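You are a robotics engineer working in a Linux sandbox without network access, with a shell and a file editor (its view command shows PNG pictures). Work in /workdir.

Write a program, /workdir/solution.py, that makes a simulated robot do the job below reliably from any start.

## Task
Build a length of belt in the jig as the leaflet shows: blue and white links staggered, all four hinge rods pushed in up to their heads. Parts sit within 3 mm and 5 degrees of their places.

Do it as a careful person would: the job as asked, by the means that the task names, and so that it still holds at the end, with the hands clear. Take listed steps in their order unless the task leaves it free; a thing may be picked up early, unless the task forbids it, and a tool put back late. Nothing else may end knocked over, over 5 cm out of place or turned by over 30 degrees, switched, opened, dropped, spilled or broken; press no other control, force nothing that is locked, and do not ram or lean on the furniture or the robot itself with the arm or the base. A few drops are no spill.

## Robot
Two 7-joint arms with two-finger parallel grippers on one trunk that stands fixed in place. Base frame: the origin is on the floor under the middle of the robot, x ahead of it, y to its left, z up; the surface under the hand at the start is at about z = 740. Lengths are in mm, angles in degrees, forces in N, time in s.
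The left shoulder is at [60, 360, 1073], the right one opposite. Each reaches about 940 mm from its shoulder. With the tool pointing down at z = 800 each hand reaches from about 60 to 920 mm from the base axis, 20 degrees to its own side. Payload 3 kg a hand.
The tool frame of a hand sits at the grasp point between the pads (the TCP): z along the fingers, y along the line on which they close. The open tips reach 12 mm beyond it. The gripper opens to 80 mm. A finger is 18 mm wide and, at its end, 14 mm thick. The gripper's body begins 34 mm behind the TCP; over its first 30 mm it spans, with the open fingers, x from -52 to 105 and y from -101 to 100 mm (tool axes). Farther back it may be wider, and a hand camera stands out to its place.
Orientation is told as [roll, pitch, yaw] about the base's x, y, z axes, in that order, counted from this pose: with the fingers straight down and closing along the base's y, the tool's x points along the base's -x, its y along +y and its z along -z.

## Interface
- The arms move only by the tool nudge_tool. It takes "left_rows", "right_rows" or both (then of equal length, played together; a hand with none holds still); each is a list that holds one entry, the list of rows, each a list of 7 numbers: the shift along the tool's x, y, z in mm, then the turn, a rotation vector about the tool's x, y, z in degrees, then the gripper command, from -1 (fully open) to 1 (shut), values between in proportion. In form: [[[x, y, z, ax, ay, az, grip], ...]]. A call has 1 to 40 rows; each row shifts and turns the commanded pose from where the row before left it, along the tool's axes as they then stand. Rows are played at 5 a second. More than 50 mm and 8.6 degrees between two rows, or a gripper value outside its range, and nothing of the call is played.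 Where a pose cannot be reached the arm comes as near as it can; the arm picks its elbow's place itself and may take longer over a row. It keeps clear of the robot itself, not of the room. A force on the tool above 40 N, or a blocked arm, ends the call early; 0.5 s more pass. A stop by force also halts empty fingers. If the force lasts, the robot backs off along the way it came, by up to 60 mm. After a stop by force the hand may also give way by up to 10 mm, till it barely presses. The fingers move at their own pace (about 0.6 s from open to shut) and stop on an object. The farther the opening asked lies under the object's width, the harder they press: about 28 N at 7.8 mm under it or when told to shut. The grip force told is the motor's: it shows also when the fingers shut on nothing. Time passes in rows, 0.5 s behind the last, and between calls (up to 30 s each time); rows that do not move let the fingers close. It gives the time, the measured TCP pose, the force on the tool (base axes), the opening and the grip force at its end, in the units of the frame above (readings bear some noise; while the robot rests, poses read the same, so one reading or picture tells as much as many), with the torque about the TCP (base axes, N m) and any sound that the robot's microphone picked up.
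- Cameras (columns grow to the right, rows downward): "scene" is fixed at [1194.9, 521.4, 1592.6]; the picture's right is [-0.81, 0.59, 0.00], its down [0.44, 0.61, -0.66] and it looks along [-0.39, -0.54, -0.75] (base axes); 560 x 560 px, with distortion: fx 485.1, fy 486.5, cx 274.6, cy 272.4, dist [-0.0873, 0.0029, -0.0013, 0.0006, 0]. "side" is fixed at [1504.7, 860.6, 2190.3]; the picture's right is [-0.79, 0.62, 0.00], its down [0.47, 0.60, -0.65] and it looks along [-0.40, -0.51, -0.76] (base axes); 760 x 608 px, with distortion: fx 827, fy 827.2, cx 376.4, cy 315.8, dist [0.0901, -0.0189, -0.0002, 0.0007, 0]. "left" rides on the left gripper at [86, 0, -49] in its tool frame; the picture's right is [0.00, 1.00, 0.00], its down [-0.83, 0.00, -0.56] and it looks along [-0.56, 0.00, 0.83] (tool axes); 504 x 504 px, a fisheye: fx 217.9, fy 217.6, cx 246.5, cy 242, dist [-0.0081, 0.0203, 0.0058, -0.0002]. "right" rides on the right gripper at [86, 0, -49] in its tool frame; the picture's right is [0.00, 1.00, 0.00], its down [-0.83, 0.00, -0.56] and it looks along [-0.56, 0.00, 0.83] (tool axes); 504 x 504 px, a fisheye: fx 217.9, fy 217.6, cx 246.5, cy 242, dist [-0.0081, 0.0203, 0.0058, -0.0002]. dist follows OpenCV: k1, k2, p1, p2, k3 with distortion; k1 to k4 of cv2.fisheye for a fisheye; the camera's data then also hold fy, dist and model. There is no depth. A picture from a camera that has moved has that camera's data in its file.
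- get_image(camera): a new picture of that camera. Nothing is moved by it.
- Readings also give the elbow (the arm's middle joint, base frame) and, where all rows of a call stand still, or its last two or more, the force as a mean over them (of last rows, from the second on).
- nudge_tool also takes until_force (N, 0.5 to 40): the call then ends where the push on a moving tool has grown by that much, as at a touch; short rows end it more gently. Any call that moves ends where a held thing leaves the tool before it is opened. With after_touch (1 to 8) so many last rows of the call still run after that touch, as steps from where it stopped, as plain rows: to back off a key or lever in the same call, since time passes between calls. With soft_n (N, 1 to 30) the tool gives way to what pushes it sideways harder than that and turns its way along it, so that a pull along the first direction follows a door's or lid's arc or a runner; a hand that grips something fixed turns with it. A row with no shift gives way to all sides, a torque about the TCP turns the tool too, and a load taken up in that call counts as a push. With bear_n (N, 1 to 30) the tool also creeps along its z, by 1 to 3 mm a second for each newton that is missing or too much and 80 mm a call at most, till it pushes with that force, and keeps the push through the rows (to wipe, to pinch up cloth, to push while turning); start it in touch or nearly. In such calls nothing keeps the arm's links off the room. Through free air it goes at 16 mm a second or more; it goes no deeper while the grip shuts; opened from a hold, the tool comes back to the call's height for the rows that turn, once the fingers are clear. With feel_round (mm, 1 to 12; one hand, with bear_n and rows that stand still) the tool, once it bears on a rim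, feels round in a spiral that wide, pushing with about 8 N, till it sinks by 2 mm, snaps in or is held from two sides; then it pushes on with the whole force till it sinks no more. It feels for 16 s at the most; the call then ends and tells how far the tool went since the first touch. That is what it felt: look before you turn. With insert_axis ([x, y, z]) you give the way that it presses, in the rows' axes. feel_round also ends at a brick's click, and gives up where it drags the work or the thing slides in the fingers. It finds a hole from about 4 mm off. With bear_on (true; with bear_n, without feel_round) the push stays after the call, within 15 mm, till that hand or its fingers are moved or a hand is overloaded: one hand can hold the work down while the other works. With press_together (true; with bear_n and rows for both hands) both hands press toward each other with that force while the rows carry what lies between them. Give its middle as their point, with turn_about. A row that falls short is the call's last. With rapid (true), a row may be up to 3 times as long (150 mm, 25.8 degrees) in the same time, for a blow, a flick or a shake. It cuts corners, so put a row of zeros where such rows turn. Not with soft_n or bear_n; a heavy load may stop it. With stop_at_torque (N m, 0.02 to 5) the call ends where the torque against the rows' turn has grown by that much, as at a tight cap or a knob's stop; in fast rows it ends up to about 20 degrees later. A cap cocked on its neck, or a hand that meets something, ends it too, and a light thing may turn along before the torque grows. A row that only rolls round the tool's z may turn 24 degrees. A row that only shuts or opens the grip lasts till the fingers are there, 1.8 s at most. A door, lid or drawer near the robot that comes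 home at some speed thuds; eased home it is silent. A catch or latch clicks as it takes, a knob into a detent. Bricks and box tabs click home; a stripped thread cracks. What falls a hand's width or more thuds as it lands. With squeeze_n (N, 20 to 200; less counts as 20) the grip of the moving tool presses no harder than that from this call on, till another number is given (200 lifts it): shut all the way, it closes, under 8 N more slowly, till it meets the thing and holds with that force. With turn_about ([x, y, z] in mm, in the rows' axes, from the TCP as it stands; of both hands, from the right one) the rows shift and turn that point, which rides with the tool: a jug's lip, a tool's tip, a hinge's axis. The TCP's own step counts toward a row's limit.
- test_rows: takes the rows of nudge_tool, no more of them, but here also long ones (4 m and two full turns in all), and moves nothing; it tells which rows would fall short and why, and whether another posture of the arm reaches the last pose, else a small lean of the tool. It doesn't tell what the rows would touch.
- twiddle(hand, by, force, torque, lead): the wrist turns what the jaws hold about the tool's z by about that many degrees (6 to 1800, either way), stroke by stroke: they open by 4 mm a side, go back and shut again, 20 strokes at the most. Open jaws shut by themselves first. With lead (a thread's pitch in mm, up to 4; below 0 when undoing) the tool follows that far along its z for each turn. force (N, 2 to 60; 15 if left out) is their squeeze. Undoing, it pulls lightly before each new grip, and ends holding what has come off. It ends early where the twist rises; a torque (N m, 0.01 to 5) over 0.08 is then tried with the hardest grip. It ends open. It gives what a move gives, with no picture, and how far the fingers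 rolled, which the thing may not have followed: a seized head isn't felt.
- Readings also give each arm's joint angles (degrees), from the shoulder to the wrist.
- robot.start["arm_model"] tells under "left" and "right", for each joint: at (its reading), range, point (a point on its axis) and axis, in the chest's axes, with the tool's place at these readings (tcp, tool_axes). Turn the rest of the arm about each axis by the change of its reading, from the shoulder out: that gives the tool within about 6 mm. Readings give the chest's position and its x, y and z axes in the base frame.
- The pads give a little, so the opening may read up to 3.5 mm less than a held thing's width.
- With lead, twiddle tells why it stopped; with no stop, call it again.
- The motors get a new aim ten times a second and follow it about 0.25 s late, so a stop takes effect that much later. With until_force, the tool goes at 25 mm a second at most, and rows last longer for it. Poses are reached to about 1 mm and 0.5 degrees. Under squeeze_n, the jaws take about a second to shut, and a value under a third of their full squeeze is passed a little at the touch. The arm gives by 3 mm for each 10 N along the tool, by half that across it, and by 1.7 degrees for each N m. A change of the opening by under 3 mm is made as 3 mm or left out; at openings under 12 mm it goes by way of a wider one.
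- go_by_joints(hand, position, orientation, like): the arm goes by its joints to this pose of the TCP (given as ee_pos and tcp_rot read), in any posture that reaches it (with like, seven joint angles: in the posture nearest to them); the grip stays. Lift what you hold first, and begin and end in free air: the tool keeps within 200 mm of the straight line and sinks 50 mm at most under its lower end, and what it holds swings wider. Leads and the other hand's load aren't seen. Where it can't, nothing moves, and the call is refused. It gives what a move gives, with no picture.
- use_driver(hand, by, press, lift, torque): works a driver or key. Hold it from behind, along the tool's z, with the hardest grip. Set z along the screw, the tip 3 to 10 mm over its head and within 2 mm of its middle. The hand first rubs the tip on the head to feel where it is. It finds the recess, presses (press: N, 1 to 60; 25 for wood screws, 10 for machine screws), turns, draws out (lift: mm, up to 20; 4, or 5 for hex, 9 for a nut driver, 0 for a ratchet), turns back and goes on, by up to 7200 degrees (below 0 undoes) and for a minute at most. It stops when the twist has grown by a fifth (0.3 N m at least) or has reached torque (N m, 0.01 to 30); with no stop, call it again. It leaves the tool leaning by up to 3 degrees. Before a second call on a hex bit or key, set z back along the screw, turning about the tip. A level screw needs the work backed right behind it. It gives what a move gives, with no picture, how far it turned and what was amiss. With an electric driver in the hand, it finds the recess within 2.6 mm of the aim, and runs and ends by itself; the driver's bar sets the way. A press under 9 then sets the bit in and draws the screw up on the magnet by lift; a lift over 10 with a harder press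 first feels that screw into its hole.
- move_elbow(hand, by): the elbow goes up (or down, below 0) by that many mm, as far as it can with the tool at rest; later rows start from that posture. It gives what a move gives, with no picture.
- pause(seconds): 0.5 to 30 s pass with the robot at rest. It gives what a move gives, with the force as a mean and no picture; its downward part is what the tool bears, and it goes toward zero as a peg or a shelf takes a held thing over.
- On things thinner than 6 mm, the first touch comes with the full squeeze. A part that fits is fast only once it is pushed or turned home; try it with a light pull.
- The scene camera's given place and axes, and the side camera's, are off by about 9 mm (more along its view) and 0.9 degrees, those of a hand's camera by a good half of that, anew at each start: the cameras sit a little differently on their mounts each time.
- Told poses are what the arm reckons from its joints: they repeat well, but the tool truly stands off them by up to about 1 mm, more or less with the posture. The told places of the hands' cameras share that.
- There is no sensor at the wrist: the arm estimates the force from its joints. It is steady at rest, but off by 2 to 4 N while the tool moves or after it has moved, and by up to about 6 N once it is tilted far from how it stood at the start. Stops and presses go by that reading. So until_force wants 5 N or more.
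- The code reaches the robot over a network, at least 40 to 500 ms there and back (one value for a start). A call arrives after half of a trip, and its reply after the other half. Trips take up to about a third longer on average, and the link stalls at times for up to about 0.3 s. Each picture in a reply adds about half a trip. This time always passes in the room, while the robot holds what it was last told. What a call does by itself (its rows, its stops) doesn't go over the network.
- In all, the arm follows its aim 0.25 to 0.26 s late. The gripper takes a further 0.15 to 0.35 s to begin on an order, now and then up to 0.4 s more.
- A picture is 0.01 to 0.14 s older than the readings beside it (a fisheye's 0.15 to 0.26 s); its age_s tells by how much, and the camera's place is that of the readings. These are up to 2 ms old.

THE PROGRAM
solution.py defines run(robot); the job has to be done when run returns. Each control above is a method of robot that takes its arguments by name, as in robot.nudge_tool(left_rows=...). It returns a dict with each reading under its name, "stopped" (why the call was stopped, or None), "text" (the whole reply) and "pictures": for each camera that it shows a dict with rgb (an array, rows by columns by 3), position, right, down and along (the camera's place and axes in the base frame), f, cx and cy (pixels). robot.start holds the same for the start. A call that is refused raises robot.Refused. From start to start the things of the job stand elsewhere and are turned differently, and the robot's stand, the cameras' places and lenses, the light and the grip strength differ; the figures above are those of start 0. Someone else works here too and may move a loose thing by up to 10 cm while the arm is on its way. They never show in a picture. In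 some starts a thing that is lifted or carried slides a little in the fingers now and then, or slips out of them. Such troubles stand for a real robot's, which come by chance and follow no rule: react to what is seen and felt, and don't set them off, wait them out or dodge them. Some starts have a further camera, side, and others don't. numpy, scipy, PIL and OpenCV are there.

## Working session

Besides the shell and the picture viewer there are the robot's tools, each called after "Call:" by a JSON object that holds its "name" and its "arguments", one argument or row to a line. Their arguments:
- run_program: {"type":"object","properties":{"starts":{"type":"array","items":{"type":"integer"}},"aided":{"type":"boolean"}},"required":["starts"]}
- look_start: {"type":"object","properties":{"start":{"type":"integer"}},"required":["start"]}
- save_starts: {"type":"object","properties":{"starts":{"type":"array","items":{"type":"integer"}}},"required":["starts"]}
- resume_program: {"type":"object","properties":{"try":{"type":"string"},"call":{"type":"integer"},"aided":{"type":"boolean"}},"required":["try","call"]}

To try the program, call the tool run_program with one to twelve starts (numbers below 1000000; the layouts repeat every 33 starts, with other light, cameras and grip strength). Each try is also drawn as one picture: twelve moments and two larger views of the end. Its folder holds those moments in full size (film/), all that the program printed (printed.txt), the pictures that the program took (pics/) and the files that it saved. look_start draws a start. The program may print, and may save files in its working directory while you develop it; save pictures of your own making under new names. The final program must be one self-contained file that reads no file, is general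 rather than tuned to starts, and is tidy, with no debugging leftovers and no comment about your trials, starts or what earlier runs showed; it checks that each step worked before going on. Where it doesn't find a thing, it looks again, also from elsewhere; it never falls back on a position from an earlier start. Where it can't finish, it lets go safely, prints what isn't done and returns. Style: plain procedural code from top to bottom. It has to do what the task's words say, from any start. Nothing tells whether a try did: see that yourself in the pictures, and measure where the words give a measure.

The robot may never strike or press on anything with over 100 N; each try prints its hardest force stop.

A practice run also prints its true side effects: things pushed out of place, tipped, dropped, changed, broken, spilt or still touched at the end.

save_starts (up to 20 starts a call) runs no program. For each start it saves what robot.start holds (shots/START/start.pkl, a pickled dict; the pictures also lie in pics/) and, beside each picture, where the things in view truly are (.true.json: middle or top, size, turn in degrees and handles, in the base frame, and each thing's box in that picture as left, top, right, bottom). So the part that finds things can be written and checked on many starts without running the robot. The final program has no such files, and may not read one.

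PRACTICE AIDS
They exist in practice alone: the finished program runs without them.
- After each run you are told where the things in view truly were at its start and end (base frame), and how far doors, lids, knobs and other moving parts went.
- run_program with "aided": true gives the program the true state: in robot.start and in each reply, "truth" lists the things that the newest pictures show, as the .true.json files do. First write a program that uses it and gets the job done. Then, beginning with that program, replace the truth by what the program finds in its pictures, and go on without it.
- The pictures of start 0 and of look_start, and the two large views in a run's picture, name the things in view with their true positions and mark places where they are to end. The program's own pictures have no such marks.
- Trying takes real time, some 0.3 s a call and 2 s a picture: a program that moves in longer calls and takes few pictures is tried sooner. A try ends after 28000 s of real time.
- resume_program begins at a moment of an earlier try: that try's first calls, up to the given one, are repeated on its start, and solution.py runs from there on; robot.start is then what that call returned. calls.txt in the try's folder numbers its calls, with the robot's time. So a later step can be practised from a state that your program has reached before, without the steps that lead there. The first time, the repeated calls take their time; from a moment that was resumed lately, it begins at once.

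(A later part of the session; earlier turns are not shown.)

```bash
cd /workdir/dev; cat p3_robot.py; cat p9_debug.py; cat build.py; cat h_again.py
```

```text
# ---------------------------------------------------------------- moving the hands

LOW_THINGS = np.array([[0, 0, 1, -TABLE - 28]])     # a part may lie anywhere on the bench
TALL_THINGS = np.array([[0, 0, 1, -TABLE - 270]])   # and the leaflet may stand anywhere, till it is found


def measured(cell, hand):
    pose = frame(cell.reading[hand + "_ee_pos"])
    pose[:3, :3] = Rotation.from_euler("xyz", cell.reading[hand + "_tcp_rot"], degrees=True).as_matrix()
    return pose @ DOWN


def apart(a, b):
    """The distance between two poses; a degree counts as a millimetre."""
    return max(norm(a[:3, 3] - b[:3, 3]), norm(turn_of(inv(a) @ b)))


def play(cell, hand, poses, still=2, **limits):
    """Takes the hand through the poses, one a row; tells whether nothing stopped it."""
    poses = np.array([cell.aim[hand], *poses])
    rows = [[*step[:3, 3], *turn_of(step)] for step in inv(poses[:-1]) @ poses[1:]] + [[0] * 6] * still
    rows = [[float(value) for value in row] + [1 - cell.opening[hand] / 40] for row in rows]
    for first in range(0, len(rows), 40):
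        cell.reading = cell.robot.nudge_tool(**{hand + "_rows": [rows[first:first + 40]]}, **limits)
        if cell.reading["stopped"] or "out of reach" in cell.reading["text"]:  #DBG
            log(cell, hand, "STOP", (cell.reading["stopped"] or "out of reach")[:70], measured(cell, hand)[:3, 3], poses[-1][:3, 3], cell.reading[hand + "_wrist_force"])  #DBG
        if cell.reading["stopped"]:
            cell.aim[hand] = measured(cell, hand)
            return False
    fell_short = "out of reach" in cell.reading["text"] and apart(poses[-1], measured(cell, hand)) > 3
    cell.aim[hand] = measured(cell, hand) if fell_short else poses[-1]
    return True


def line(cell, hand, goal, step):
    change = inv(cell.aim[hand]) @ goal
    shift, turn = change[:3, 3], turn_of(change)
    count = int(max(norm(shift) / step, norm(turn) / min(step, 6))) + 1
    return [cell.aim[hand] @ frame(shift * k / count, turn * k / count) for k in range(1, count + 1)]


def move(cell, hand, goal, step=15, still=2):
    return play(cell, hand, line(cell, hand, goal, step), still)


def rise(cell, hand, height):
    return move(cell, hand, raised(cell.aim[hand], height), 8, 0)


def creep(cell, hand, goal, force=8, step=3):
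    """A slow, straight move that ends at a touch; gives the distance that is left."""
    play(cell, hand, line(cell, hand, goal, step), 1, until_force=force)
    return norm(goal[:3, 3] - measured(cell, hand)[:3, 3])


def settle(cell, hand, goal, tolerance=0.3):
    """Brings the measured pose onto the goal, against the friction of the joints; tells whether it came close."""
    going = move(cell, hand, goal)
    for repeat in range(5):
        error = inv(measured(cell, hand)) @ goal
        if not (going and tolerance < apart(error, frame()) < 8):
            break
        going = move(cell, hand, cell.aim[hand] @ frame(0.8 * error[:3, 3], 0.8 * turn_of(error)), still=1)
    log(cell, hand, "settled", repeat, measured(cell, hand)[:3, 3] - goal[:3, 3], turn_of(measured(cell, hand) @ inv(goal)), "aim", cell.aim[hand][:3, 3] - goal[:3, 3])  #DBG
    close = going and apart(measured(cell, hand), goal) < 1.5
    cell.aim[hand] = goal if close else measured(cell, hand)
    return close


def set_fingers(cell, hand, opening):
    """Opens or shuts the fingers; gives the opening that they come to."""
    cell.opening[hand] = opening
    play(cell, hand, [], 4)
    return cell.reading[hand + "_opening"]


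def holding(cell, hand):
    return cell.opening[hand] == 0 and cell.reading[hand + "_opening"] > 2.5


def fixtures(cell):
    """What stays where it is: the jig, the leaflet, the belt so far, the rods in it and the rod rest."""
    belt = [(LINK_PLACES[k][0], cell.jig @ flat(*LINK_PLACES[k][1:], 0)) for k in cell.laid]
    rods = [("rod", cell.jig @ flat(ROD_HOME + gap, y, 7)) for y, gap in cell.gaps.items()]
    return [("jig", cell.jig), ("leaflet", cell.leaflet)] + belt + rods + cell.rests


def obstacles(cell, but=None):
    if cell.leaflet is None:
        return [TALL_THINGS]
    return solids_of(fixtures(cell) + [(part.kind, part.pose) for part in cell.loose if part is not but])


def follow(cell, hand, poses, angles, solids, carried):
    """Goes along a route by the joints, in strides as long as are clear; tells whether nothing stopped it."""
    here = 0
    while here < len(poses) - 1:
        for there in range(min(here + 16, len(poses) - 1), here, -1):
            stride = np.linspace(angles[here], angles[there], 3 * (there - here))
            if lift_needed(hand, stride, solids, carried).max() < 2:
                break
        turns = Rotation.from_matrix((poses[there] @ DOWN)[:3, :3]).as_euler("xyz", degrees=True)
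        try:
            cell.reading = cell.robot.go_by_joints(hand=hand, position=poses[there, :3, 3].tolist(),
                                                   orientation=turns.tolist(), like=angles[there].tolist())
            cell.aim[hand] = measured(cell, hand) if cell.reading["stopped"] else poses[there]
            log(cell, hand, "  stride", here, there, len(poses) - 1, measured(cell, hand)[:3, 3] - poses[there, :3, 3], np.array(cell.reading[hand + "_joint angles"]) - angles[there], ("STOP " + cell.reading["stopped"][:70]) if cell.reading["stopped"] else "")  #DBG
        except cell.robot.Refused:
            import sys; log(cell, hand, "  REFUSED", here, there, poses[there, :3, 3], angles[there], str(sys.exc_info()[1])[:160])  #DBG
            if abs(angles[there] - ARMS[hand].limits).min() < 1:        # rows would swing the elbow about
                return False
            play(cell, hand, [*line(cell, hand, poses[here], 15), *poses[here + 1:there + 1]], 0)
        if cell.reading["stopped"]:
            return False
        here = there
    return True


def travel(cell, hand, goal, work=(), part=None):
    """Brings the hand to the goal, or as low over it as is clear; tells whether nothing stopped it.

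    The other hand makes way, and the elbow is set for the poses of the work with the part.
    """
    other = HANDS[hand == "left"]
    if apart(goal, parking(hand)) > 1:
        park(cell, other)
    half, held = cell.opening[hand] / 2 + 17, part if holding(cell, hand) else None
    carried = [box(-10, 10, -half, half, -10, 12)] + ([place(inv(held.grip), UNDERSIDES[held.kind])] if held else [])
    solids = obstacles(cell, held) + [LOW_THINGS]
    swing = min(SWINGS, key=lambda swing: effort(hand, work or [goal], obstacles(cell)[:2], [swing]).max())
    ends = np.array([cell.reading[hand + "_joint angles"], joints_for(hand, goal[None], swing)[0][0]])
    lift = max(lift_needed(hand, ends, solids, carried)[1], 0)
    for berth in (16, 8, 0):
        if lift_needed(hand, ends, widened(solids, berth)[:2], carried).max() < 50:
            break
    solids = widened(solids, berth)
    poses, angles = route(hand, station(hand, cell.aim[hand], ends[0]), station(hand, goal, ends[1]), solids, carried)
    log(cell, hand, "travel", goal[:3, 3], yaw_of(goal), "rows", len(poses), "top", poses[:, 2, 3].max(), "swing", swing, "lift", lift, "berth", berth)  #DBG
    return (move(cell, hand, poses[0], 12, 0) and follow(cell, hand, poses, angles, solids, carried)
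            and move(cell, hand, raised(goal, min(lift, poses[-1, 2, 3] - goal[2, 3]))))


def parking(hand):
    return tool_at(430, 500 * SIDE[hand], TABLE + 330, -15 * SIDE[hand])


def park(cell, hand):
    for repeat in range(3):
        if apart(cell.aim[hand], parking(hand)) > 20:
            travel(cell, hand, parking(hand))


# ---------------------------------------------------------------- looking

OVERVIEWS = [(500, 290, 0), (770, 230, 0), (420, 180, -100), (640, 450, 0), (700, 170, -130), (400, 480, 60)]


def camera_pose(picture):
    pose = frame(picture["position"])
    pose[:3, :3] = Rotation.from_matrix(np.array([picture[key] for key in ("right", "down", "along")]).T).as_matrix()
    return pose


def view_of(cell, hand, picture):
    tool = measured(cell, hand)
    return dict(picture, image=picture["rgb"].astype(np.float32), hand=hand, tool=tool, eye=tool @ cell.mount[hand],
                gripper=gripper_planes(cell.reading[hand + "_opening"]), fields={})


def look(cell, hand):
    return view_of(cell, hand, cell.robot.get_image(camera=hand)["pictures"][hand])


def vantage(cell, hand, point, height, twist):
    """A pose within reach from which the hand's camera sees the point from about this height."""
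    yaw, towards = heading_of(hand, point) + SIDE[hand] * twist, np.r_[unit((shoulder_of(hand) - point)[:2]), 0]
    choices = list(itertools.product((0, 20, -20, 40, -40), (0, 15), (0, 25, 50, 80, 120, 180), (0, 50, 120, 200)))
    poses = np.array([tool_at(*(point + back * towards + (0, 0, up)), yaw + turn, pitch)
                      for turn, pitch, back, up in choices]) @ frame((0.65 * height - 86, 0, 49 - height))
    angles, misses = joints_for(hand, poses, 0)
    costs = np.minimum(strain(hand, angles, misses), 500) + misses + abs(np.array(choices)) @ (0.5, 0.5, 0.6, 1)
    costs += 4 * np.maximum(lift_needed(hand, angles, obstacles(cell), [box(-10, 10, -57, 57, 0, 12)]) + 30, 0)
    return poses[costs.argmin()]


def look_at(cell, hand, point, height, twist=-40):
    cell.opening[hand] = 80
    travel(cell, hand, vantage(cell, hand, point, height, twist))
    return look(cell, hand)


def overview(cell, hand, x, y, yaw):
    """A picture from high over the bench, where nothing is in the hand's way."""
    cell.opening[hand] = 80
    travel(cell, hand, tool_at(x, SIDE[hand] * y, TABLE + 325, SIDE[hand] * yaw))
    return look(cell, hand)


def screens(cell, but=None):
    """The fixed things that may hide a part."""
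    return [(kind, pose) for kind, pose in fixtures(cell) if kind in SHAPES and (but is None or apart(pose, but) > 10)]


def jig_in(cell, view, others=()):
    """The jig's pose as this picture shows it, if it shows enough of it; else its known pose."""
    others = screens(cell, cell.jig) + list(others)
    pose, quality = max((fit([view], "jig", raised(cell.jig, height), (2, 2, 1.5, 0.2, 0.2, 0.4), others)
                         for height in (0, -1.5, 1.5)), key=lambda entry: entry[1])
    mark(cell, view, "jig", pose)  #DBG
    log(cell, view["hand"], "  jig", (inv(cell.jig) @ pose)[:3, 3], turn_of(inv(cell.jig) @ pose), quality)  #DBG
    return pose if quality > 0.4 else cell.jig


def calibrate(cell, views, doubt):
    """Finds how the cameras sit on the hands and where the jig is, from pictures of the jig."""
    sightings, others, freedom = [], [("leaflet", cell.leaflet)], (5, 5, 5, 1, 1, 2)
    for view in views:
        pose, quality = max((best_fit([view], "jig", [raised(cell.jig, height)], 1.5 * doubt, others, freedom)
                             for height in np.linspace(-doubt, doubt, 9)), key=lambda entry: entry[1])
        pose, quality = fit([view], "jig", pose, freedom, others)
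        log(cell, view["hand"], "sighting", pose[:3, 3], quality)  #DBG
        if quality > 0.4 and in_sight(view, place(pose, SHAPES["jig"]["points"]), others).mean() > 0.6:
            sightings.append((view, inv(view["eye"]) @ pose))

    def unpack(values):
        mounts = {hand: cell.told_mount[hand] @ frame(*change)
                  for hand, change in zip(HANDS, values[:12].reshape(2, 2, 3))}
        return mounts, flat(values[12], values[13], TABLE + JIG_HEIGHT, values[14])

    def errors(values):
        mounts, jig = unpack(values)
        terms = [values[:12] / np.tile((5, 5, 5, 0.5, 0.5, 0.5), 2)]
        for view, seen in sightings:
            miss, far = inv(jig) @ view["tool"] @ mounts[view["hand"]] @ seen, (norm(seen[:3, 3]) / 300) ** 2
            terms += [miss[:3, 3] / (0.4 + 0.5 * far), turn_of(miss) / (0.12 + 0.12 * far)]
        return np.concatenate(terms)

    solution = least_squares(errors, np.r_[np.zeros(12), cell.jig[:2, 3], yaw_of(cell.jig)], loss="soft_l1")
    cell.mount, cell.jig = unpack(solution.x)
    log(cell, "", "calibrated", solution.x, "rms", np.sqrt(np.mean(solution.fun[12:] ** 2)))  #DBG
    for view in views:
        view["eye"] = view["tool"] @ cell.mount[view["hand"]]


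def overlaps(a, b):
    """Whether two finds take up the same room, so that only one of them can be real."""
    cores = [place(part.pose, [(-x, 0, 0) for x in range(0, 160, 10)] if part.kind == "rod" else
                   [(x, 0, 7) for x in np.linspace(-1, 1, 7) * (12.5 * CELLS[part.kind] - 15)]) for part in (a, b)]
    return norm((cores[0][:, None] - cores[1])[..., :2], axis=2).min() < (14 if "rod" in (a.kind, b.kind) else 32)


def lacking(cell):
    """The kinds of part of which fewer are known than are still needed."""
    needed = [kind for k, (kind, _, _) in enumerate(LINK_PLACES) if k not in cell.laid]
    needed += ["rod" for y in HINGES if y not in cell.gaps]
    known = [needed_as(part.kind) for part in cell.loose]
    return [kind for kind in ("blue", "rod", "white") if known.count(kind) < needed.count(kind)]


def take_stock(cell, views):
    """Adds the lacking parts that these pictures show on the bench to those that are known."""
    for kind in lacking(cell):
        finds, others = [], screens(cell)
        for view in views:
            found = find_rods(view, others) if kind == "rod" else find_links(view, kind, TABLE, others)
            finds += [(quality - norm(pose[:3, 3] - view["eye"][:3, 3]) / 2000, pose) for pose, quality in found]
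        for score, pose in sorted(finds, key=lambda find: -find[0]):
            part = SimpleNamespace(kind=kind, pose=pose, score=score, misses=0)
            doubted = [other for other in cell.doubted if other.kind == kind and apart(other.pose, pose) < 10]
            if (kind in lacking(cell) and not doubted and not any(overlaps(part, known) for known in cell.loose)
                    and room_at(solids_of(fixtures(cell)[:2]), pose[:3, 3] + (0, 0, 3)) > 3):
                cell.loose.append(part)
                log(cell, "", "found", kind, pose[:3, 3], yaw_of(pose), score)  #DBG


def survey(cell, overviews=OVERVIEWS):
    """Looks over the bench, from one place after another, till no part is lacking."""
    for first, hand in itertools.product(range(0, len(overviews), 2), HANDS):
        for x, y, yaw in overviews[first:first + 2]:
            if lacking(cell):
                take_stock(cell, [overview(cell, hand, x, y, yaw)])


def get_bearings(cell):
    """Finds the jig and the leaflet, calibrates the cameras and finds the parts; tells whether the jig was found."""
    views = [view_of(cell, hand, cell.reading["pictures"][hand]) for hand in HANDS]
    for first in range(0, len(OVERVIEWS), 2):
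        views += [overview(cell, hand, *spot) for hand in HANDS for spot in OVERVIEWS[first:first + 2]]
        jig, quality = find_jig(views)
        if quality > 0.4:
            break
    else:
        return False
    cell.jig = flat(*jig[:2, 3], TABLE + JIG_HEIGHT, yaw_of(jig))
    cell.leaflet = find_leaflet(views, cell.jig)
    log(cell, "", "jig", jig[:3, 3], yaw_of(jig), quality, "leaflet", cell.leaflet[:3, 3], yaw_of(cell.leaflet))  #DBG
    close = [look_at(cell, hand, cell.jig[:3, 3], 150, twist) for hand in HANDS[::-1] for twist in (60, -40, -140)]
    for doubt in (16, 4):
        calibrate(cell, views + close, doubt)
    cell.leaflet = find_leaflet(views, cell.jig)
    log(cell, "", "leaflet", cell.leaflet[:3, 3], yaw_of(cell.leaflet))  #DBG
    take_stock(cell, views[2:] + close[1::3])
    survey(cell, OVERVIEWS[2:])
    cell.rests = [("rest", part.pose) for part in cell.loose if part.kind == "rod" and on_rest(part.pose)]
    return True


import pickle, time, traceback
KEPT = []
T0 = time.time()
LOG = open("log.txt", "w") if __name__ != "offline" else None
CALLS = []
FALLEN = []


class Spy:
    def __init__(self, robot):
        self.inner, self.start, self.Refused = robot, robot.start, robot.Refused

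    def __getattr__(self, name):
        def call(**arguments):
            reply = getattr(self.inner, name)(**arguments)
            CALLS.append((name, arguments, {k: v for k, v in reply.items() if k != "pictures"}))
            for text in reply["text"].split("\n"):
                if any(word in text for word in ("leant", "thud", "blocked", "left the", "sound", "click", "knock")):
                    print(f"{reply['clock']:.0f}s call {len(CALLS)} NOTE", text[:200], file=LOG, flush=True)
            return reply
        return call


def log(cell, hand, *items):
    def show(v):
        if isinstance(v, (float, np.floating)): return f"{v:.2f}"
        if isinstance(v, np.ndarray): return "[" + " ".join(f"{x:.1f}" for x in v.ravel()) + "]"
        return str(v)
    print(f"{cell.reading['clock']:.0f}s c{len(CALLS)} #{len(KEPT)} {hand[:1]}", *map(show, items), file=LOG, flush=True)


def keep(cell, view):
    view["number"] = len(KEPT)
    KEPT.append(dict({k: v for k, v in view.items() if k not in ("image", "fields")}, marks=[], laid=list(cell.laid), jig=cell.jig, leaflet=cell.leaflet, clock=cell.reading["clock"]))


def mark(cell, view, kind, pose):
    KEPT[view["number"]]["marks"].append((kind, pose))


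inner_run, inner_look = run, look


def look(cell, hand):
    view = inner_look(cell, hand)
    keep(cell, view)
    return view


def run(robot):
    try:
        inner_run(Spy(robot))
    finally:
        print("real time", round(time.time() - T0), "cpu", round(time.process_time()))
        pickle.dump(FALLEN, open("fallen.pkl", "wb"))
        pickle.dump(KEPT, open("views.pkl", "wb"))
        pickle.dump(({k: v for k, v in robot.start.items() if k != "pictures"}, CALLS), open("calls.pkl", "wb"))
import sys
final=len(sys.argv)>1 and sys.argv[1]=='final'
s=''.join(open(f'/workdir/dev/{p}.py').read() for p in ['p1_vision','p2_arm','p3_robot','p4_task'])
if final: s=''.join(l for l in s.splitlines(True) if not l.rstrip().endswith('#DBG'))
else: s+=open('/workdir/dev/p9_debug.py').read()
if len(sys.argv)>1 and not final: s+=open(f'/workdir/dev/{sys.argv[1]}.py').read()
compile(s,'solution.py','exec'); open('/workdir/solution.py','w').write(s); print(len(s.splitlines()),'lines')


# test hook: begins afresh from the middle of a try
fresh_run = inner_run


def inner_run(robot):
    left = robot.get_image(camera="left")
    right = robot.get_image(camera="right")
    robot.start = dict(robot.pause(seconds=0.5), pictures=dict(left=left["pictures"]["left"], right=right["pictures"]["right"]), **{'arm_model': {'left': {'at': [6.33, -6.42, 4.05, 135.53, 0.56, 50.83, 10.03], 'range': [[-164.0, 164.0], [-99.0, 99.0], [-164.0, 164.0], [6.0, 174.0], [-164.0, 164.0], [-33.0, 179.0], [-209.0, 119.0]], 'point': [[60.0, 360.0, 0.0], [60.0, 360.0, 0.0], [24.9, 363.9, 314.0], [105.5, 349.1, 323.2], [450.0, 287.6, 144.9], [450.0, 287.6, 144.9], [536.8, 272.3, 38.0]], 'axis': [[0.0, 0.0, -1.0], [0.1103, 0.9939, 0.0], [0.1111, -0.0123, -0.9937], [0.1797, 0.9837, 0.0079], [-0.764, 0.1345, 0.631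], [0.1737, 0.9848, 0.0003], [-0.0008, -0.0002, 1.0]], 'slides': [False, False, False, False, False, False, False], 'tcp': [536.8, 272.3, -62.0], 'tool_axes': [[-1.0, -0.0004, -0.0008], [-0.0004, 1.0, 0.0002], [0.0008, 0.0002, -1.0]]}, 'right': {'at': [4.87, 0.57, 4.22, 124.09, -0.07, 55.31, 9.12], 'range': [[-164.0, 164.0], [-99.0, 99.0], [-164.0, 164.0], [6.0, 174.0], [-164.0, 164.0], [-33.0, 179.0], [-209.0, 119.0]], 'point': [[60.0, -360.0, 0.0], [60.0, -360.0, 0.0], [63.1, -359.7, 316.0], [144.6, -346.7, 315.2], [502.8, -289.3, 164.7], [502.8, -289.3, 164.7], [589.7, -275.3, 57.7]], 'axis': [[0.0, 0.0, 1.0], [-0.0849, 0.9964, 0.0], [0.0099, 0.0008, 1.0], [-0.158, 0.9874, 0.0007], [0.8122, 0.1304, -0.5687], [-0.1587, 0.9873, -0.0002], [0.0006, -0.0001, -1.0]], 'slides': [False, False, False, False, False, False, False], 'tcp': [589.8, -275.3, -42.3], 'tool_axes': [[-1.0, -0.0002, -0.0006], [-0.0002, 1.0, -0.0001], [0.0006, -0.0001, -1.0]]}}, 'chest position': [-0.1, 0.1, 1072.8], 'chest axes': [[1.0, 0.0004, 0.0], [-0.0004, 1.0, 0.0], [0.0, 0.0, 1.0]]})
    fresh_run(robot)


def start_rod(cell, y):
    cell.gaps[y] = 0
    return True
```

```bash
cd /workdir/dev; sed -n 1,290p p1_vision.py
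```

```text
"""Builds a length of modular belt in its jig: eight links, row by row, then four hinge rods.

Everything is located by fitting edge models of the parts to the pictures of the hand cameras.
Poses are 4 x 4 matrices in the base frame (mm, degrees).  The jig's frame has its origin in the
middle of its floor, x towards the side where the rods go in and y from the first row to the last.
"""
import itertools
from types import SimpleNamespace

import cv2
import numpy as np
from numpy.linalg import inv, norm
from scipy.optimize import least_squares
from scipy.spatial import ConvexHull
from scipy.spatial.transform import Rotation

HANDS = ("left", "right")
TABLE = 740.0                       # height of the bench top
JIG_HEIGHT = 30.0                   # the jig's floor above the bench
PITCH = 38.0                        # from one row of the belt to the next
ROD_TIP = 156.0                     # from the middle of a rod's head to its tip
ROD_HOME = 82.6                     # x of the middle of a head that lies against the belt
ROD_REST = 19.0                     # a rod's axis above the bench, on the rest
SHAFT_ORANGE = 23.0                 # red over green, above which a rod's pale shaft is taken as seen
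BLOOM = 0.5                         # by how many pixels an over-exposed face spreads beyond its edge

# The leaflet's steps: colour, x and y of each link, then y of each hinge.
LINK_PLACES = [("blue", -25, -57), ("white", 50, -57), ("white", -50, -19), ("blue", 25, -19),
               ("blue", -25, 19), ("white", 50, 19), ("white", -50, 57), ("blue", 25, 57)]
HINGES = [-38, 0, 38, 76]


# ---------------------------------------------------------------- poses

def frame(shift=(0, 0, 0), turn=(0, 0, 0)):
    """The pose given by a shift and a rotation vector."""
    pose = np.eye(4)
    pose[:3, :3] = Rotation.from_rotvec(np.array(turn, float), degrees=True).as_matrix()
    pose[:3, 3] = shift
    return pose


def flat(x, y, z, yaw=0.0):
    return frame((x, y, z), (0, 0, yaw))


def place(pose, points):
    return np.asarray(points, float) @ pose[:3, :3].T + pose[:3, 3]


def turn_of(pose):
    return Rotation.from_matrix(pose[:3, :3]).as_rotvec(degrees=True)


def yaw_of(pose):
    """The heading of a pose's x axis, taken from its y axis."""
    return np.degrees(np.arctan2(-pose[0, 1], pose[1, 1]))


def tilt_of(pose):
    return np.degrees(np.arccos(np.clip(pose[2, 2], -1, 1)))


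def wrap(angle, period=360.0):
    return (angle + period / 2) % period - period / 2


def unit(vectors):
    return vectors / (norm(vectors, axis=-1, keepdims=True) + 1e-9)


# ---------------------------------------------------------------- shapes of the things

def box(x0, x1, y0, y1, z0, z1):
    return np.array(list(itertools.product((x0, x1), (y0, y1), (z0, z1))), float)


def planes_of(solids):
    """The bounding planes of convex solids, repeated so that each solid has equally many."""
    planes = []
    for corners in solids:
        faces = ConvexHull(corners).equations
        planes.append(faces[np.unique(np.round(faces, 3) + 0.0, axis=0, return_index=True)[1]])
    most = max(map(len, planes))
    return np.array([faces[np.arange(most) % len(faces)] for faces in planes])


def heights(planes, points):
    """How far each point lies outside each plane of each solid."""
    return np.tensordot(points, planes[..., :3], (-1, -1)) + planes[..., 3]


def make_shape(solids, lines=(), plain=(), step=2.5):
    """Samples the edges of convex solids and of lines drawn on them.

    A line is (from, to, the face's normal, shade); shade -1 means that it is darker on its left.
    The plain solids only hide what is behind them.
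    """
    planes = planes_of(list(solids) + list(plain))
    edges = []
    for corners in solids:
        hull = ConvexHull(corners)
        for face, others in enumerate(hull.neighbors):
            for k, other in enumerate(others):
                n1, n2 = hull.equations[[face, other], :3]
                if other > face and n1 @ n2 < 0.9999:
                    edges.append((*corners[np.delete(hull.simplices[face], k)], n1, n2, 0))
    edges += [(np.array(a, float), np.array(b, float), n, n, shade) for a, b, n, shade in lines]
    samples = []
    for a, b, n1, n2, shade in edges:
        count = max(1, round(norm(b - a) / step))
        samples += [[*(a + t * (b - a)), *unit(b - a), *n1, *n2, shade] for t in (np.arange(count) + 0.5) / count]
    samples = np.array(samples)
    points, n1, n2 = samples[:, :3], samples[:, 6:9], samples[:, 9:12]
    bend = (n1 * n2).sum(1, keepdims=True)
    drawn = bend[:, 0] > 0.9999
    seam = np.zeros(len(points), bool)
    for a, b in ((n1, n2), (n2, n1)):
        seam |= (heights(planes, points + 0.3 * (a - unit(b - bend * a))).max(2) < -0.01).any(1)
    keep = drawn | ~seam
    return {"solids": [*solids, *plain], "planes": planes, "points": points[keep], "along": samples[keep, 3:6],
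            "n1": n1[keep], "n2": n2[keep], "shade": samples[keep, 12], "sharp": (drawn | (bend[:, 0] < 0.9))[keep]}


def link_shape(cells, pose):
    """A link in this pose; its own x runs along its rib, from the middle of its underside."""
    half = 12.5 * cells - 0.45
    solids = [box(-half, half, -11.33, 11.33, 0, 14), box(2.9 - half, half - 2.9, -2.75, 2.75, 14, 27.4)]
    arc = np.radians(np.linspace(-90, 90, 10))
    knuckle = [(11.33, 0), (11.33, 14), *zip(19 + 6.9 * np.cos(arc), 7 + 7 * np.sin(arc))]
    squares = []
    for side in (-1, 1):
        for end in half - 25 * np.arange(cells):
            solids.append(np.array([(side * x, side * y, z) for x in (end - 11.6, end) for y, z in knuckle]))
        for x in 12.5 * (np.arange(2 * cells) - cells + 0.5):
            corners = place(pose, box(x - 2.5, x + 2.5, 7.4 * side - 2.4, 7.4 * side + 2.4, 14, 14)[[0, 4, 6, 2]])
            squares += [(corners[k - 1], corners[k], pose[:3, 2], -1) for k in range(4)]
    return make_shape([place(pose, corners) for corners in solids], squares)


def jig_shape():
    def rail(x0, x1, y0, y1):
        return np.vstack([box(x0, x1, y0, y1, 0, 5.6), box(x0 + 2, x1 - 2, y0 + 2, y1 - 2, 6, 9)])

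    x, y = 75.6, 83.6
    rails = [rail(-x - 12, -x, -y, y), rail(-x, x, -y - 12, -y), rail(-x, x - 12, y, y + 12)]
    posts = [rail(x, x + 10, row - 6, row + 6) for row in PITCH * (np.arange(4) - 1.5)]
    return make_shape(rails + posts, plain=[box(-x - 10, x + 10, -y - 10, y + 10, -JIG_HEIGHT, -1)], step=3)


def rod_shape():
    """A rod: the origin in the middle of its head, the tip towards -x."""
    def turned(*rings):
        angles = np.arange(28) * np.pi / 14 + 0.01
        return np.array([(x, radius * np.cos(a), radius * np.sin(a)) for x, radius in rings for a in angles])

    return make_shape([turned((-7.7, 6.05), (7.7, 6.05)), turned((-7, 3.03), (-150, 3.03), (-155.6, 0.9))], step=4)


def leaflet_shape():
    """The leaflet's stand: the origin in the middle of its front foot, the face rising towards +y."""
    normal = (0, -0.891, 0.454)
    corners = [(-210, 0, 1), (210, 0, 1), (210, 135, 265), (-210, 135, 265)]
    outline = [(corners[k - 1], corners[k], normal, 0) for k in range(4)]
    stand = np.array(corners + [(-210, 193, 0), (210, 193, 0)], float)
    return make_shape([], outline, [stand - (0, -1, 1)], step=6)


def needed_as(kind):
    return kind.split()[0]


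# The poses in which a link may lie after a fall; each counts as a kind of link, and is righted about its y axis.
OVERTURNED = {"white on end": frame((10, 0, 24.55), (0, -90, 0)),
              "white on back": frame((0, 0, 23.9), (0, -144, 0)) @ flat(0, 0, 0, 90),
              "white on rib": frame((0, 0, 27.4), (0, -180, 0)) @ flat(0, 0, 0, 90),
              "blue on back": frame((0, -4, 23.9), (-144, 0, 0)),
              "blue on rib": frame((0, 0, 27.4), (-180, 0, 0))}
# How many knuckles a link has on each side.
CELLS = {kind: 4 if needed_as(kind) == "blue" else 2 for kind in ("blue", "white", *OVERTURNED)}
SHAPES = {"jig": jig_shape(), "rod": rod_shape(), "leaflet": leaflet_shape(),
          **{kind: link_shape(cells, OVERTURNED.get(kind, frame())) for kind, cells in CELLS.items()}}
# The points on which a part may come to rest.
FEET = {kind: [(side * x, side * y, 0) for side in (-1, 1) for end in 12.5 * cells - 6.25 - 25 * np.arange(cells)
               for x, y in ((end, 19), (end, 7), (end - 12.5, 7))] for kind, cells in CELLS.items()}
FEET["rod"] = [(4, 0, -6), (-4, 0, -6)] + [(x, 0, -3) for x in range(-150, -10, 4)]


def gripper_planes(opening):
    """What the gripper hides from its own camera, in the tool's frame."""
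    gap = opening / 2
    solids = [box(-30, 14, -102, 102, -100, -31.5)]
    for side in (-1, 1):
        solids.append(box(-10.5, 10.5, side * (gap - 1.5), side * (gap + 15.5), -10.5, 13))
        solids.append(np.vstack([box(-11, 11, side * (gap + 6), side * (gap + 16), -9, -7),
                                 box(-13, 13, side * (gap + 10), side * (gap + 30), -36, -22)]))
    return planes_of(solids)


# ---------------------------------------------------------------- pictures

def pixels(view, points):
    """Where points, given in the camera's frame, show in a fisheye picture."""
    radius = np.hypot(points[..., 0], points[..., 1]) + 1e-9
    angle = np.arctan2(radius, points[..., 2])
    scale = angle * np.polyval([*view["dist"][3::-1], 1], angle * angle) / radius
    return np.stack([view["f"] * scale * points[..., 0] + view["cx"],
                     view["fy"] * scale * points[..., 1] + view["cy"]], -1)


def in_picture(view, spots):
    rows, columns = view["image"].shape[:2]
    return ((np.hypot(spots[..., 0] - view["cx"], spots[..., 1] - view["cy"]) < 0.48 * columns)
            & (spots.min(-1) > 4) & (spots.max(-1) < rows - 5))


def sample(image, spots, how=cv2.INTER_LINEAR):
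    spots = spots.astype(np.float32)
    return cv2.remap(image, spots[..., 0], spots[..., 1], how)


def layer(view, kind):
    """The picture in which a thing's edges are sought: for a rod, one that shows only what is orange."""
    if kind != "rod":
        return view["image"]
    if "orange" not in view:
        red, green, _ = view["image"].transpose(2, 0, 1)
        balance = np.median((red / (green + 1))[green > 50])
        orange = np.clip(red - balance * green, 0, 3 * (255 - green))      # over-exposed white has no colour
        view["orange"] = np.dstack([orange] * 3).astype(np.float32)
    return view["orange"]


def hidden(planes, points, eye, grow=0.0):
    """Which of the points the solids hide from the eye."""
    start = heights(planes, points) - grow
    slope = heights(planes, eye) - grow - start
    cross = -start / np.where(abs(slope) < 1e-9, 1e-9, slope)
    enter = np.maximum(np.where(slope < 0, cross, 0).max(-1), 0)
    leave = np.minimum(np.where(slope >= 0, cross, 1).min(-1), 1)
    return (leave > enter).any(-1)


def in_sight(view, points, others=()):
    """Which points are in the picture, and hidden neither by the gripper nor by the other things."""
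    seen = in_picture(view, pixels(view, place(inv(view["eye"]), points)))
    screens = [(view["gripper"], view["tool"])] + [(SHAPES[kind]["planes"], pose) for kind, pose in others]
    for planes, pose in screens:
        back = inv(pose)
        seen[seen] = ~hidden(planes, place(back, points[seen]), place(back, view["eye"][:3, 3]), 0.3)
    return seen


def visible_edges(view, kind, pose, others=()):
    shape = SHAPES[kind]
    eye = place(inv(pose), view["eye"][:3, 3])
    sight = unit(eye - shape["points"])
    a, b = (sight * shape["n1"]).sum(1), (sight * shape["n2"]).sum(1)
    index = np.flatnonzero(np.where(shape["sharp"], np.maximum(a, b) > 0.05, a * b < 0))
    index = index[~hidden(shape["planes"], shape["points"][index], eye, -0.15)]
    return index[in_sight(view, place(pose, shape["points"][index]), others)]


def edges_in_picture(view, kind, pose, index):
    """Edge samples: their places in the camera's frame, pixels, normals and foreshortening."""
    relative = inv(view["eye"]) @ pose
    points = place(relative, SHAPES[kind]["points"][index])
    spots = pixels(view, points)
    tangents = pixels(view, points + 0.1 * SHAPES[kind]["along"][index] @ relative[:3, :3].T) - spots
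    stretch = norm(tangents, axis=1) * norm(points, axis=1) / (0.1 * view["f"])
    return points, spots, unit(tangents)[:, ::-1] * (1, -1), stretch


def match_edges(view, kind, pose, index, reach):
    """Looks up to reach pixels across each edge sample for the edge in the picture.

    Gives the offsets, their weights, which samples are over-exposed, and the offsets' gradients for a small move of
    the thing in its own frame.
    """
    points, spots, normals, stretch = edges_in_picture(view, kind, pose, index)
    steps = np.arange(-reach - 1, reach + 1.01, 0.5)
    across = spots[:, None] + steps[:, None] * normals[:, None]
    tangents = (normals[:, ::-1] * (1, -1))[:, None]
    profile = sum(sample(layer(view, kind), across + k * tangents, cv2.INTER_CUBIC) for k in (-1, 0, 1)) / 3
    change = profile[:, 2:] - profile[:, :-2]
    strength = norm(change, axis=2) * (SHAPES[kind]["shade"][index, None] * change.sum(2) >= 0)
    inner, steps = strength[:, 1:-1], steps[2:-2]
    peaks = (inner >= strength[:, :-2]) & (inner > strength[:, 2:])
    merit = peaks * np.minimum(inner, 40 + 0.2 * inner) * np.exp(-0.5 * (steps / (0.6 * reach)) ** 2)
    best, each = merit.argmax(1), np.arange(len(index))
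```

```bash
cd /workdir/dev; sed -n 290,545p p1_vision.py
```

```text
    best, each = merit.argmax(1), np.arange(len(index))
    a, b, c = (strength[each, best + k] for k in range(3))
    offsets = steps[best] + 0.5 * np.clip(0.5 * (a - c) / np.minimum(a - 2 * b + c, -1e-6), -1, 1)
    clipped = (sample(view["image"], across)[..., 1] > 250).astype(float)
    offsets += BLOOM * (clipped[each, best + 4] - clipped[each, best])
    weights = np.clip((b - 4) / 14, 0, 1) * (merit.max(1) > 0) * np.minimum(2 * stretch, 1)
    pull = np.stack([((pixels(view, points + 0.01 * axis) - spots) * normals).sum(1) / 0.01 for axis in np.eye(3)], 1)
    own = pull @ (inv(view["eye"]) @ pose)[:3, :3]
    slope = np.hstack([own, np.radians(np.cross(SHAPES[kind]["points"][index], own))])
    return offsets, weights, clipped[:, 2 * reach + 2], slope


LEVEL = (5, 5, 0.01, 0.01, 0.01, 5)     # how freely a thing that stands level may move in a fit
LOOSE = (5, 5, 5, 5, 5, 5)
ROLLING = (5, 5, 0.3, 0.01, 0.1, 5)
TUMBLING = (5, 5, 5, 0.01, 5, 5)


def fit(views, kind, pose, freedom=LEVEL, others=(), reaches=(4, 4, 3, 3, 2, 2, 2)):
    """Moves a thing's model onto its edges in the pictures; gives the pose and the share of edges that match."""
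    moved, stiffness = np.zeros(6), 0.3 / np.array(freedom, float) ** 2
    for turn, reach in enumerate(reaches):
        if turn % 3 == 0:
            shown = [(view, visible_edges(view, kind, pose, others)) for view in views]
        if sum(len(index) for _, index in shown) < 25:
            return pose, 0.0
        matches = [match_edges(view, kind, pose, index, reach) for view, index in shown if len(index)]
        offsets, weights, clipped, slope = map(np.concatenate, zip(*matches))
        for repeat in range(2):
            weighted = slope.T * (weights / (1 + (offsets / (0.25 * reach)) ** 2)) ** 2
            step = np.linalg.solve(weighted @ slope + np.diag(stiffness), weighted @ offsets - stiffness * moved)
            offsets, moved, pose = offsets - slope @ step, moved + step, pose @ frame(step[:3], step[3:])
    matched = (abs(offsets) < 0.6) * np.minimum(2 * weights, 1)
    return pose, float(matched.sum() / np.maximum(matched, 1 - 0.6 * clipped).sum())


def edge_field(view, kind, blur):
    """For each pixel, the direction of the edges about it, as a vector at twice their angle."""
    if (kind, blur) not in view["fields"]:
        smooth = cv2.GaussianBlur(layer(view, kind), (0, 0), 0.7)
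        gx, gy = (cv2.Sobel(smooth, cv2.CV_32F, k, 1 - k, scale=1 / 8) for k in (1, 0))
        xx, xy, yy = (gx * gx).sum(2), (gx * gy).sum(2), (gy * gy).sum(2)
        field = np.dstack([xx - yy, 2 * xy]) / (xx + yy + 60)[..., None]
        view["fields"][kind, blur] = cv2.GaussianBlur(field, (0, 0), blur)
    return view["fields"][kind, blur]


def search(views, kind, poses, radius, step, blur=1.0, others=(), ground=None):
    """Tries the poses, each shifted over a grid, level or along the ground; gives each one's best, best first."""
    ticks = step * np.arange(-round(radius / step), round(radius / step) + 1)
    shifts = np.array([(x, y, 0.0) for x in ticks for y in ticks])
    found = []
    for pose in poses:
        if ground is not None:
            feet = place(pose, FEET[kind]) + (shifts * (1, 1, 0))[:, None]
            shifts[:, 2] = (sample(ground, on_map(feet), cv2.INTER_NEAREST) - feet[..., 2]).max(1)
        total, count = np.zeros(len(shifts)), 10
        for view in views:
            index = visible_edges(view, kind, pose, others)
            index = index[::1 + len(index) // 250]
            if len(index):
                points, _, normals, _ = edges_in_picture(view, kind, pose, index)
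                doubled = np.stack([normals[:, 0] ** 2 - normals[:, 1] ** 2, 2 * normals.prod(1)], 1)
                spots = pixels(view, (points + (shifts @ view["eye"][:3, :3])[:, None]).astype(np.float32))
                total += (sample(edge_field(view, kind, blur), spots) * doubled).sum((1, 2))
                count += len(index)
        found.append((total.max() / count, frame(shifts[total.argmax()]) @ pose))
    return sorted(found, key=lambda entry: -entry[0])


# ---------------------------------------------------------------- the bench from above

MAP_STEP = 2.0
MAP = np.stack(np.meshgrid(np.arange(200, 1060, MAP_STEP), np.arange(-720, 720, MAP_STEP), indexing="ij"), -1)


def on_map(points):
    """The map's column and row at these points."""
    return ((points[..., :2] - MAP[0, 0]) / MAP_STEP)[..., ::-1]


def relief(solids):
    """A map of the heights of the bench and of these solids, each given by its corners."""
    ground = np.full(MAP.shape[:2], TABLE, np.float32)
    for corners in sorted(solids, key=lambda corners: corners[:, 2].max()):
        cv2.fillConvexPoly(ground, cv2.convexHull(on_map(corners).round().astype(np.int32)), corners[:, 2].max())
    return ground


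def from_above(view, height, others=()):
    """The picture laid out on a level plane, its colours balanced on the bench; and where it shows that plane."""
    points = np.dstack([MAP, np.full(MAP.shape[:2], height)])
    seen = in_sight(view, points[::4, ::4], others) & (norm(points[::4, ::4] - view["eye"][:3, 3], axis=2) < 700)
    seen = cv2.resize(seen.astype(np.uint8), MAP.shape[1::-1], interpolation=cv2.INTER_NEAREST) > 0
    colours = sample(view["image"], pixels(view, place(inv(view["eye"]), points))) + 4
    grey = colours[seen & (colours.min(2) > 0.65 * colours.max(2))]
    if len(grey):
        colours = colours / np.median(grey, axis=0)
    return colours.astype(np.float32), seen


def patches(mask, least, most):
    """The map's points of each connected patch whose area lies between least and most."""
    count, labels, stats, _ = cv2.connectedComponentsWithStats(mask.astype(np.uint8))
    return [MAP[labels == k] for k in range(1, count) if least <= stats[k, cv2.CC_STAT_AREA] * MAP_STEP ** 2 <= most]


def find_jig(views):
    """The green plate with rails on three sides and posts on the fourth."""
    found = []
    for view in views:
        colours, seen = from_above(view, TABLE + JIG_HEIGHT)
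        green = seen & (colours[..., 1] > 1.15 * colours[..., 0]) & (colours[..., 1] > 1.05 * colours[..., 2])
        green = cv2.morphologyEx(green.astype(np.uint8), cv2.MORPH_OPEN, np.ones((9, 9), np.uint8))
        for points in patches(green, 12000, 45000):
            (x, y), sides, angle = cv2.minAreaRect(points.astype(np.float32))
            if max(sides) < 260:
                poses = [flat(x, y, TABLE + JIG_HEIGHT, angle + quarter + a)
                         for quarter in (0, 90, 180, 270) for a in (-4, -2, 0, 2, 4)]
                for _, pose in search([view], "jig", poses, 24, 2)[:6]:
                    found.append(fit([view], "jig", pose, (5, 5, 3, 0.3, 0.3, 5)))
    return max(found, key=lambda entry: entry[1], default=(None, 0.0))


def find_leaflet(views, jig):
    """The leaflet stands behind the jig and faces it."""
    poses = [flat(*place(jig, (0, 250, 0))[:2], TABLE, yaw_of(jig) + a) for a in range(-30, 31, 2)]
    _, pose = search(views, "leaflet", poses, 168, 6, 2.5)[0]
    return search(views, "leaflet", [pose @ flat(0, 0, 0, a) for a in np.arange(-3, 3.1, 0.5)], 12, 2)[0][1]


def tinted(colours, seen, kind):
    """Where the map has the colour of this kind of part."""
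    red, green, blue = colours.transpose(2, 0, 1)
    if kind == "blue":
        return seen & (blue > 1.4 * red) & (blue > 1.25 * green)
    if kind == "rod":
        return seen & (red > 1.5 * blue) & (red > 1.2 * green)
    grey = np.where(seen, colours.min(2), 1)
    ground = cv2.medianBlur(np.clip(80 * grey, 0, 255).astype(np.uint8), 51) / 80
    busy = cv2.morphologyEx(grey, cv2.MORPH_GRADIENT, np.ones((7, 7), np.uint8))
    bluish = cv2.dilate(tinted(colours, seen, "blue").astype(np.uint8), np.ones((7, 7), np.uint8)) > 0
    return seen & (grey > 1.06 * ground) & (busy > 0.25 * ground) & ~bluish


def best_fit(views, kind, poses, radius, others, freedom=LEVEL, tries=3):
    """Searches about the poses, then fits the most promising ones; gives the best pose and its quality."""
    distance = min(norm(view["eye"][:3, 3] - poses[0][:3, 3]) for view in views)
    step = max(distance / 150, radius / 14)
    found = search(views, kind, poses, radius, step, 1.0 if step * 150 < 1.3 * distance else 2.0, others)
    return max((fit(views, kind, pose, freedom, others) for _, pose in found[:tries]), key=lambda entry: entry[1])


def find_links(view, kind, height, others):
    """The links of this kind that stand at this height, each with the quality of its fit."""
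    coloured = tinted(*from_above(view, height + 13, others), needed_as(kind))
    density = cv2.GaussianBlur(coloured.astype(np.float32), (0, 0), 4 + 1.5 * CELLS[kind])
    peaks = (density > 0.12) & (density == cv2.dilate(density, np.ones((21, 21), np.uint8)))
    peaks &= norm(MAP - view["eye"][:2, 3], axis=2) < 420
    yaws = range(0, 360 if kind in OVERTURNED else 180, 9)
    found = [best_fit([view], kind, [flat(*spot, height, yaw) for yaw in yaws], 20, others)
             for spot in MAP[peaks][np.argsort(-density[peaks])[:10]]]
    return [(pose, quality) for pose, quality in found
            if quality > 0.5 and in_sight(view, place(pose, SHAPES[kind]["points"][::9]), others).mean() > 0.75]


def find_lying(views, colour, others):
    """The links of this colour that seem to lie on the bench or in the jig, any way up: kind, pose and quality."""
    kinds = [kind for kind in CELLS if needed_as(kind) == colour]
    return [(kind, *fit(views, kind, pose, LEVEL, others))
            for view, kind, height in itertools.product(views, kinds, (TABLE, TABLE + JIG_HEIGHT))
            for pose, _ in find_links(view, kind, height, others)]


def lying_rod(head, direction, height):
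    """A rod that lies level on the rest, or else with its head and its tip on the bench."""
    pose = flat(*head, TABLE + height, np.degrees(np.arctan2(direction[1], direction[0])))
    return pose if height == ROD_REST else pose @ frame(turn=(0, -1.1, 0))


def orange_at(view, pose, strips):
    """How orange the picture is at each point of these strips, which are given in the frame of this pose."""
    return sample(layer(view, "rod"), pixels(view, place(inv(view["eye"]) @ pose, strips)))[..., 0]


def orange_across(view, point, direction):
    """How much orange the picture shows across a rod: twice as much at its head as at its tip."""
    strips = [[(x, y, 0) for y in range(-14, 15)] for x in range(-4, 5)]
    return orange_at(view, lying_rod(point, direction, ROD_REST), strips).sum()


def shaft_seen(view, rod, poses):
    """For each of these poses in a rod's frame, how surely a shaft shows there, from -1 to 1."""
    orange = orange_at(view, rod, [place(pose, [(0, y, 3) for y in range(-4, 5)]) for pose in poses])
    return np.minimum(orange.max(1) / SHAFT_ORANGE, 2) - 1


def tipped_as_seen(view, rod):
    """The pose of a rod that is seen from behind its head, tipped so that it ends where its shaft is seen to end."""
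    tips = np.array([frame(turn=(0, angle, 0)) for angle in np.arange(-15, 10, 0.1)])
    tip = tips[np.cumsum(shaft_seen(view, rod, tips @ flat(-150, 0, 0))).argmax()]
    return rod @ tip if tilt_of(tip) > 1.05 and in_sight(view, place(rod @ tip, [(-150, 0, 8)])).all() else rod


def find_rods(view, others):
    """The rods on the rest or on the bench, each with the quality of its fit."""
    found, eye = [], view["eye"][:3, 3]
    for points in patches(tinted(*from_above(view, TABLE + ROD_REST, others), "rod"), 500, 3500):
        middle = points.mean(0)
        direction = np.linalg.svd(points - middle, full_matrices=False)[2][0]
        if 125 < np.ptp(points @ direction) < 190:
            ends = [(middle + (((points - middle) @ way).max() - 13) * way, way) for way in (direction, -direction)]
            end, direction = max(ends, key=lambda entry: orange_across(view, *entry))
            fits = []
            for height, likelihood in ((ROD_REST, 1), (6, 0.85)):
                head = eye[:2] + (end - eye[:2]) * (eye[2] - TABLE - height) / (eye[2] - TABLE - ROD_REST)
                pose, quality = best_fit([view], "rod", [lying_rod(head, direction, height)], 12, others, ROLLING)
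                fits.append((pose, likelihood * quality))
            found.append(max(fits, key=lambda entry: entry[1]))
    return [(pose, quality) for pose, quality in found
            if quality > 0.45 and in_sight(view, place(pose, [(12, 0, 0), (-ROD_TIP - 4, 0, 0)]), others).all()]


def slid_along(views, rod):
    """A shaft looks alike all along: moves a rod along its line, either way round, to where its ends match too."""
    poses = [rod @ flat(x - ROD_TIP / 2, 0, 0, yaw) @ flat(ROD_TIP / 2, 0, 0)
             for x in range(-90, 91, 3) for yaw in (0, 180)]
    return best_fit(views, "rod", poses, 0, (), TUMBLING, 2)[0]


def find_fallen(views, kind, middle, ground, others):
    """A part that has come to rest on other things near this point, level or aslant; and the quality of its fit."""
    if kind == "rod":
        yaws, origin, freedom = range(0, 360, 4), flat(ROD_TIP / 2, 0, 0), TUMBLING
        leans = [[(0, pitch, 0) for pitch in pitches] for pitches in ((0, 6, -6), (12, -12, 18, -18, 24, -24))]
    else:
        yaws, origin, freedom = range(0, 180, 9), frame(), LOOSE
        leans = [[(x, y, 0) for x in range(-48, 49, 12) for y in range(-48, 49, 12) if low <= np.hypot(x, y) < high]
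                 for low, high in ((0, 1), (1, 20), (20, 40), (40, 50))]
    tiles = [middle[:2] + (x, y) for x in (-54, 0, 54) for y in (-54, 0, 54)]
    best = (None, 0.0)
    for turns in leans:
        poses = [flat(*tile, TABLE + JIG_HEIGHT, yaw) @ frame(turn=turn) @ origin
                 for tile in tiles for yaw in yaws for turn in turns]
        for _, pose in search(views, kind, poses, 27, 3, 2.0, (), ground)[:12]:
            nearby = [pose @ inv(origin) @ flat(0, 0, up, yaw * yaws.step) @ origin
                      for up in (0, -3) for yaw in (0, -0.3, 0.3)]
            pose, _ = best_fit(views, kind, nearby, 4, (), freedom, 1)
            if kind == "rod":
                pose = slid_along(views, pose)
            feet = place(pose, FEET[kind])
            if (sample(ground, on_map(feet[None]))[0] > feet[:, 2] + 5).mean() < 0.25:
                best = max(best, fit(views, kind, pose, freedom, others), key=lambda entry: entry[1])
        if best[1] > 0.68:
            break
    return best
```

```bash
cd /workdir/runs; ls | tail -30; ls 043_start568; ls 043_start568/pics | grep png | tr '\n' ' '; sed -n 160,215p 043_start568/calls.txt | cut -c1-200; cat 043_start568/printed.txt | head -20
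```

```text
036_start528
036_start529
036_start530
036_start532
036_start534
036_start535
036_start537
036_start538
036_start540
036_start542
036_start543
036_start545
037_start535
038_start535
039_start535
040_start535
041_start535
042_start535
043_start546
043_start548
043_start549
043_start551
043_start553
043_start554
043_start555
043_start556
043_start558
043_start559
043_start560
043_start568
calls.txt
film
film.png
pics
printed.txt
solution.py
000_left.png 000_right.png 000_scene.png 000_side.png 008_left.png 013_left.png 023_right.png 028_right.png 033_right.png 038_right.png 043_right.png 055_left.png 060_left.png 065_left.png 070_left.png 089_left.png 1001_left.png 1009_right.png 1013_right.png 1021_left.png 1025_left.png 1033_right.png 1037_right.png 1045_left.png 1050_left.png 1058_right.png 105_right.png 1063_right.png 1071_left.png 1075_left.png 1080_left.png 114_right.png 124_right.png 130_right.png 136_right.png 145_right.png 149_right.png 160_right.png 170_left.png 186_left.png 196_right.png 205_right.png 214_right.png 224_right.png 235_right.png 245_left.png 255_left.png 265_left.png 273_left.png 278_left.png 282_left.png 287_left.png 292_left.png 296_left.png 301_left.png 306_left.png 320_right.png 324_right.png 328_right.png 334_right.png 344_left.png 351_left.png 360_left.png 370_left.png 374_left.png 383_left.png 392_left.png 397_left.png 406_right.png 416_right.png 425_right.png 436_right.png 440_right.png 444_right.png 448_right.png 454_right.png 462_left.png 466_left.png 474_right.png 478_right.png 487_left.png 491_left.png 498_right.png 502_right.png 510_left.png 516_left.png 524_right.png 529_right.png 536_right.png 540_right.png 547_right.png 552_right.png 557_right.png 561_right.png 565_right.png 570_right.png 579_right.png 596_right.png 608_right.png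 621_left.png 635_right.png 650_left.png 664_right.png 677_left.png 685_left.png 694_left.png 699_left.png 704_left.png 708_left.png 716_right.png 720_right.png 728_left.png 732_left.png 739_right.png 744_right.png 752_left.png 757_left.png 765_right.png 770_right.png 775_right.png 779_right.png 785_right.png 793_left.png 797_left.png 805_right.png 809_right.png 818_left.png 822_left.png 829_right.png 833_right.png 841_left.png 846_left.png 854_right.png 859_right.png 868_left.png 872_left.png 877_left.png 886_right.png 890_right.png 895_right.png 900_right.png 908_left.png 912_left.png 920_right.png 924_right.png 933_left.png 937_left.png 944_right.png 948_right.png 956_left.png 961_left.png 969_right.png 974_right.png 979_right.png 983_right.png 989_right.png 997_left.png 160 289.2 s nudge_tool
161 290.6 s nudge_tool
162 293.1 s go_by_joints
163 294.5 s go_by_joints
164 295.8 s nudge_tool
165 296.0 s get_image
166 297.8 s nudge_tool
167 300.1 s nudge_tool
168 302.0 s nudge_tool
169 303.4 s nudge_tool
170 305.5 s go_by_joints
171 307.3 s go_by_joints
172 308.7 s nudge_tool
173 308.9 s get_image
174 310.0 s nudge_tool
175 311.7 s nudge_tool
176 313.0 s nudge_tool
177 314.1 s nudge_tool
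178 315.2 s nudge_tool
179 316.4 s nudge_tool
180 317.5 s nudge_tool
181 318.6 s nudge_tool
182 318.8 s get_image
183 320.3 s nudge_tool
184 321.4 s nudge_tool
185 322.5 s nudge_tool
186 323.6 s nudge_tool
187 325.0 s nudge_tool
188 326.1 s nudge_tool
189 328.0 s nudge_tool
190 329.3 s nudge_tool
191 329.5 s get_image
192 331.1 s nudge_tool
193 332.2 s nudge_tool
194 333.3 s nudge_tool
195 334.5 s nudge_tool
196 335.6 s nudge_tool
197 336.8 s nudge_tool
198 339.7 s nudge_tool
199 341.6 s nudge_tool
200 343.6 s nudge_tool
201 343.8 s get_image
202 347.3 s nudge_tool
203 349.6 s go_by_joints
204 351.1 s go_by_joints
205 352.4 s nudge_tool
206 353.8 s nudge_tool
207 356.0 s go_by_joints
208 357.5 s go_by_joints
209 358.8 s nudge_tool
210 359.1 s get_image
211 361.0 s nudge_tool
212 362.3 s nudge_tool
213 364.6 s nudge_tool
214 366.5 s nudge_tool
215 367.9 s nudge_tool
Not done: the white link of row 4 is not in its place.
Not done: the blue link of row 4 is not in its place.
Not done: the rod behind row 1 is not pushed home.
Not done: the rod behind row 2 is not pushed home.
Not done: the rod behind row 3 is not pushed home.
Not done: the rod behind row 4 is not pushed home.
```

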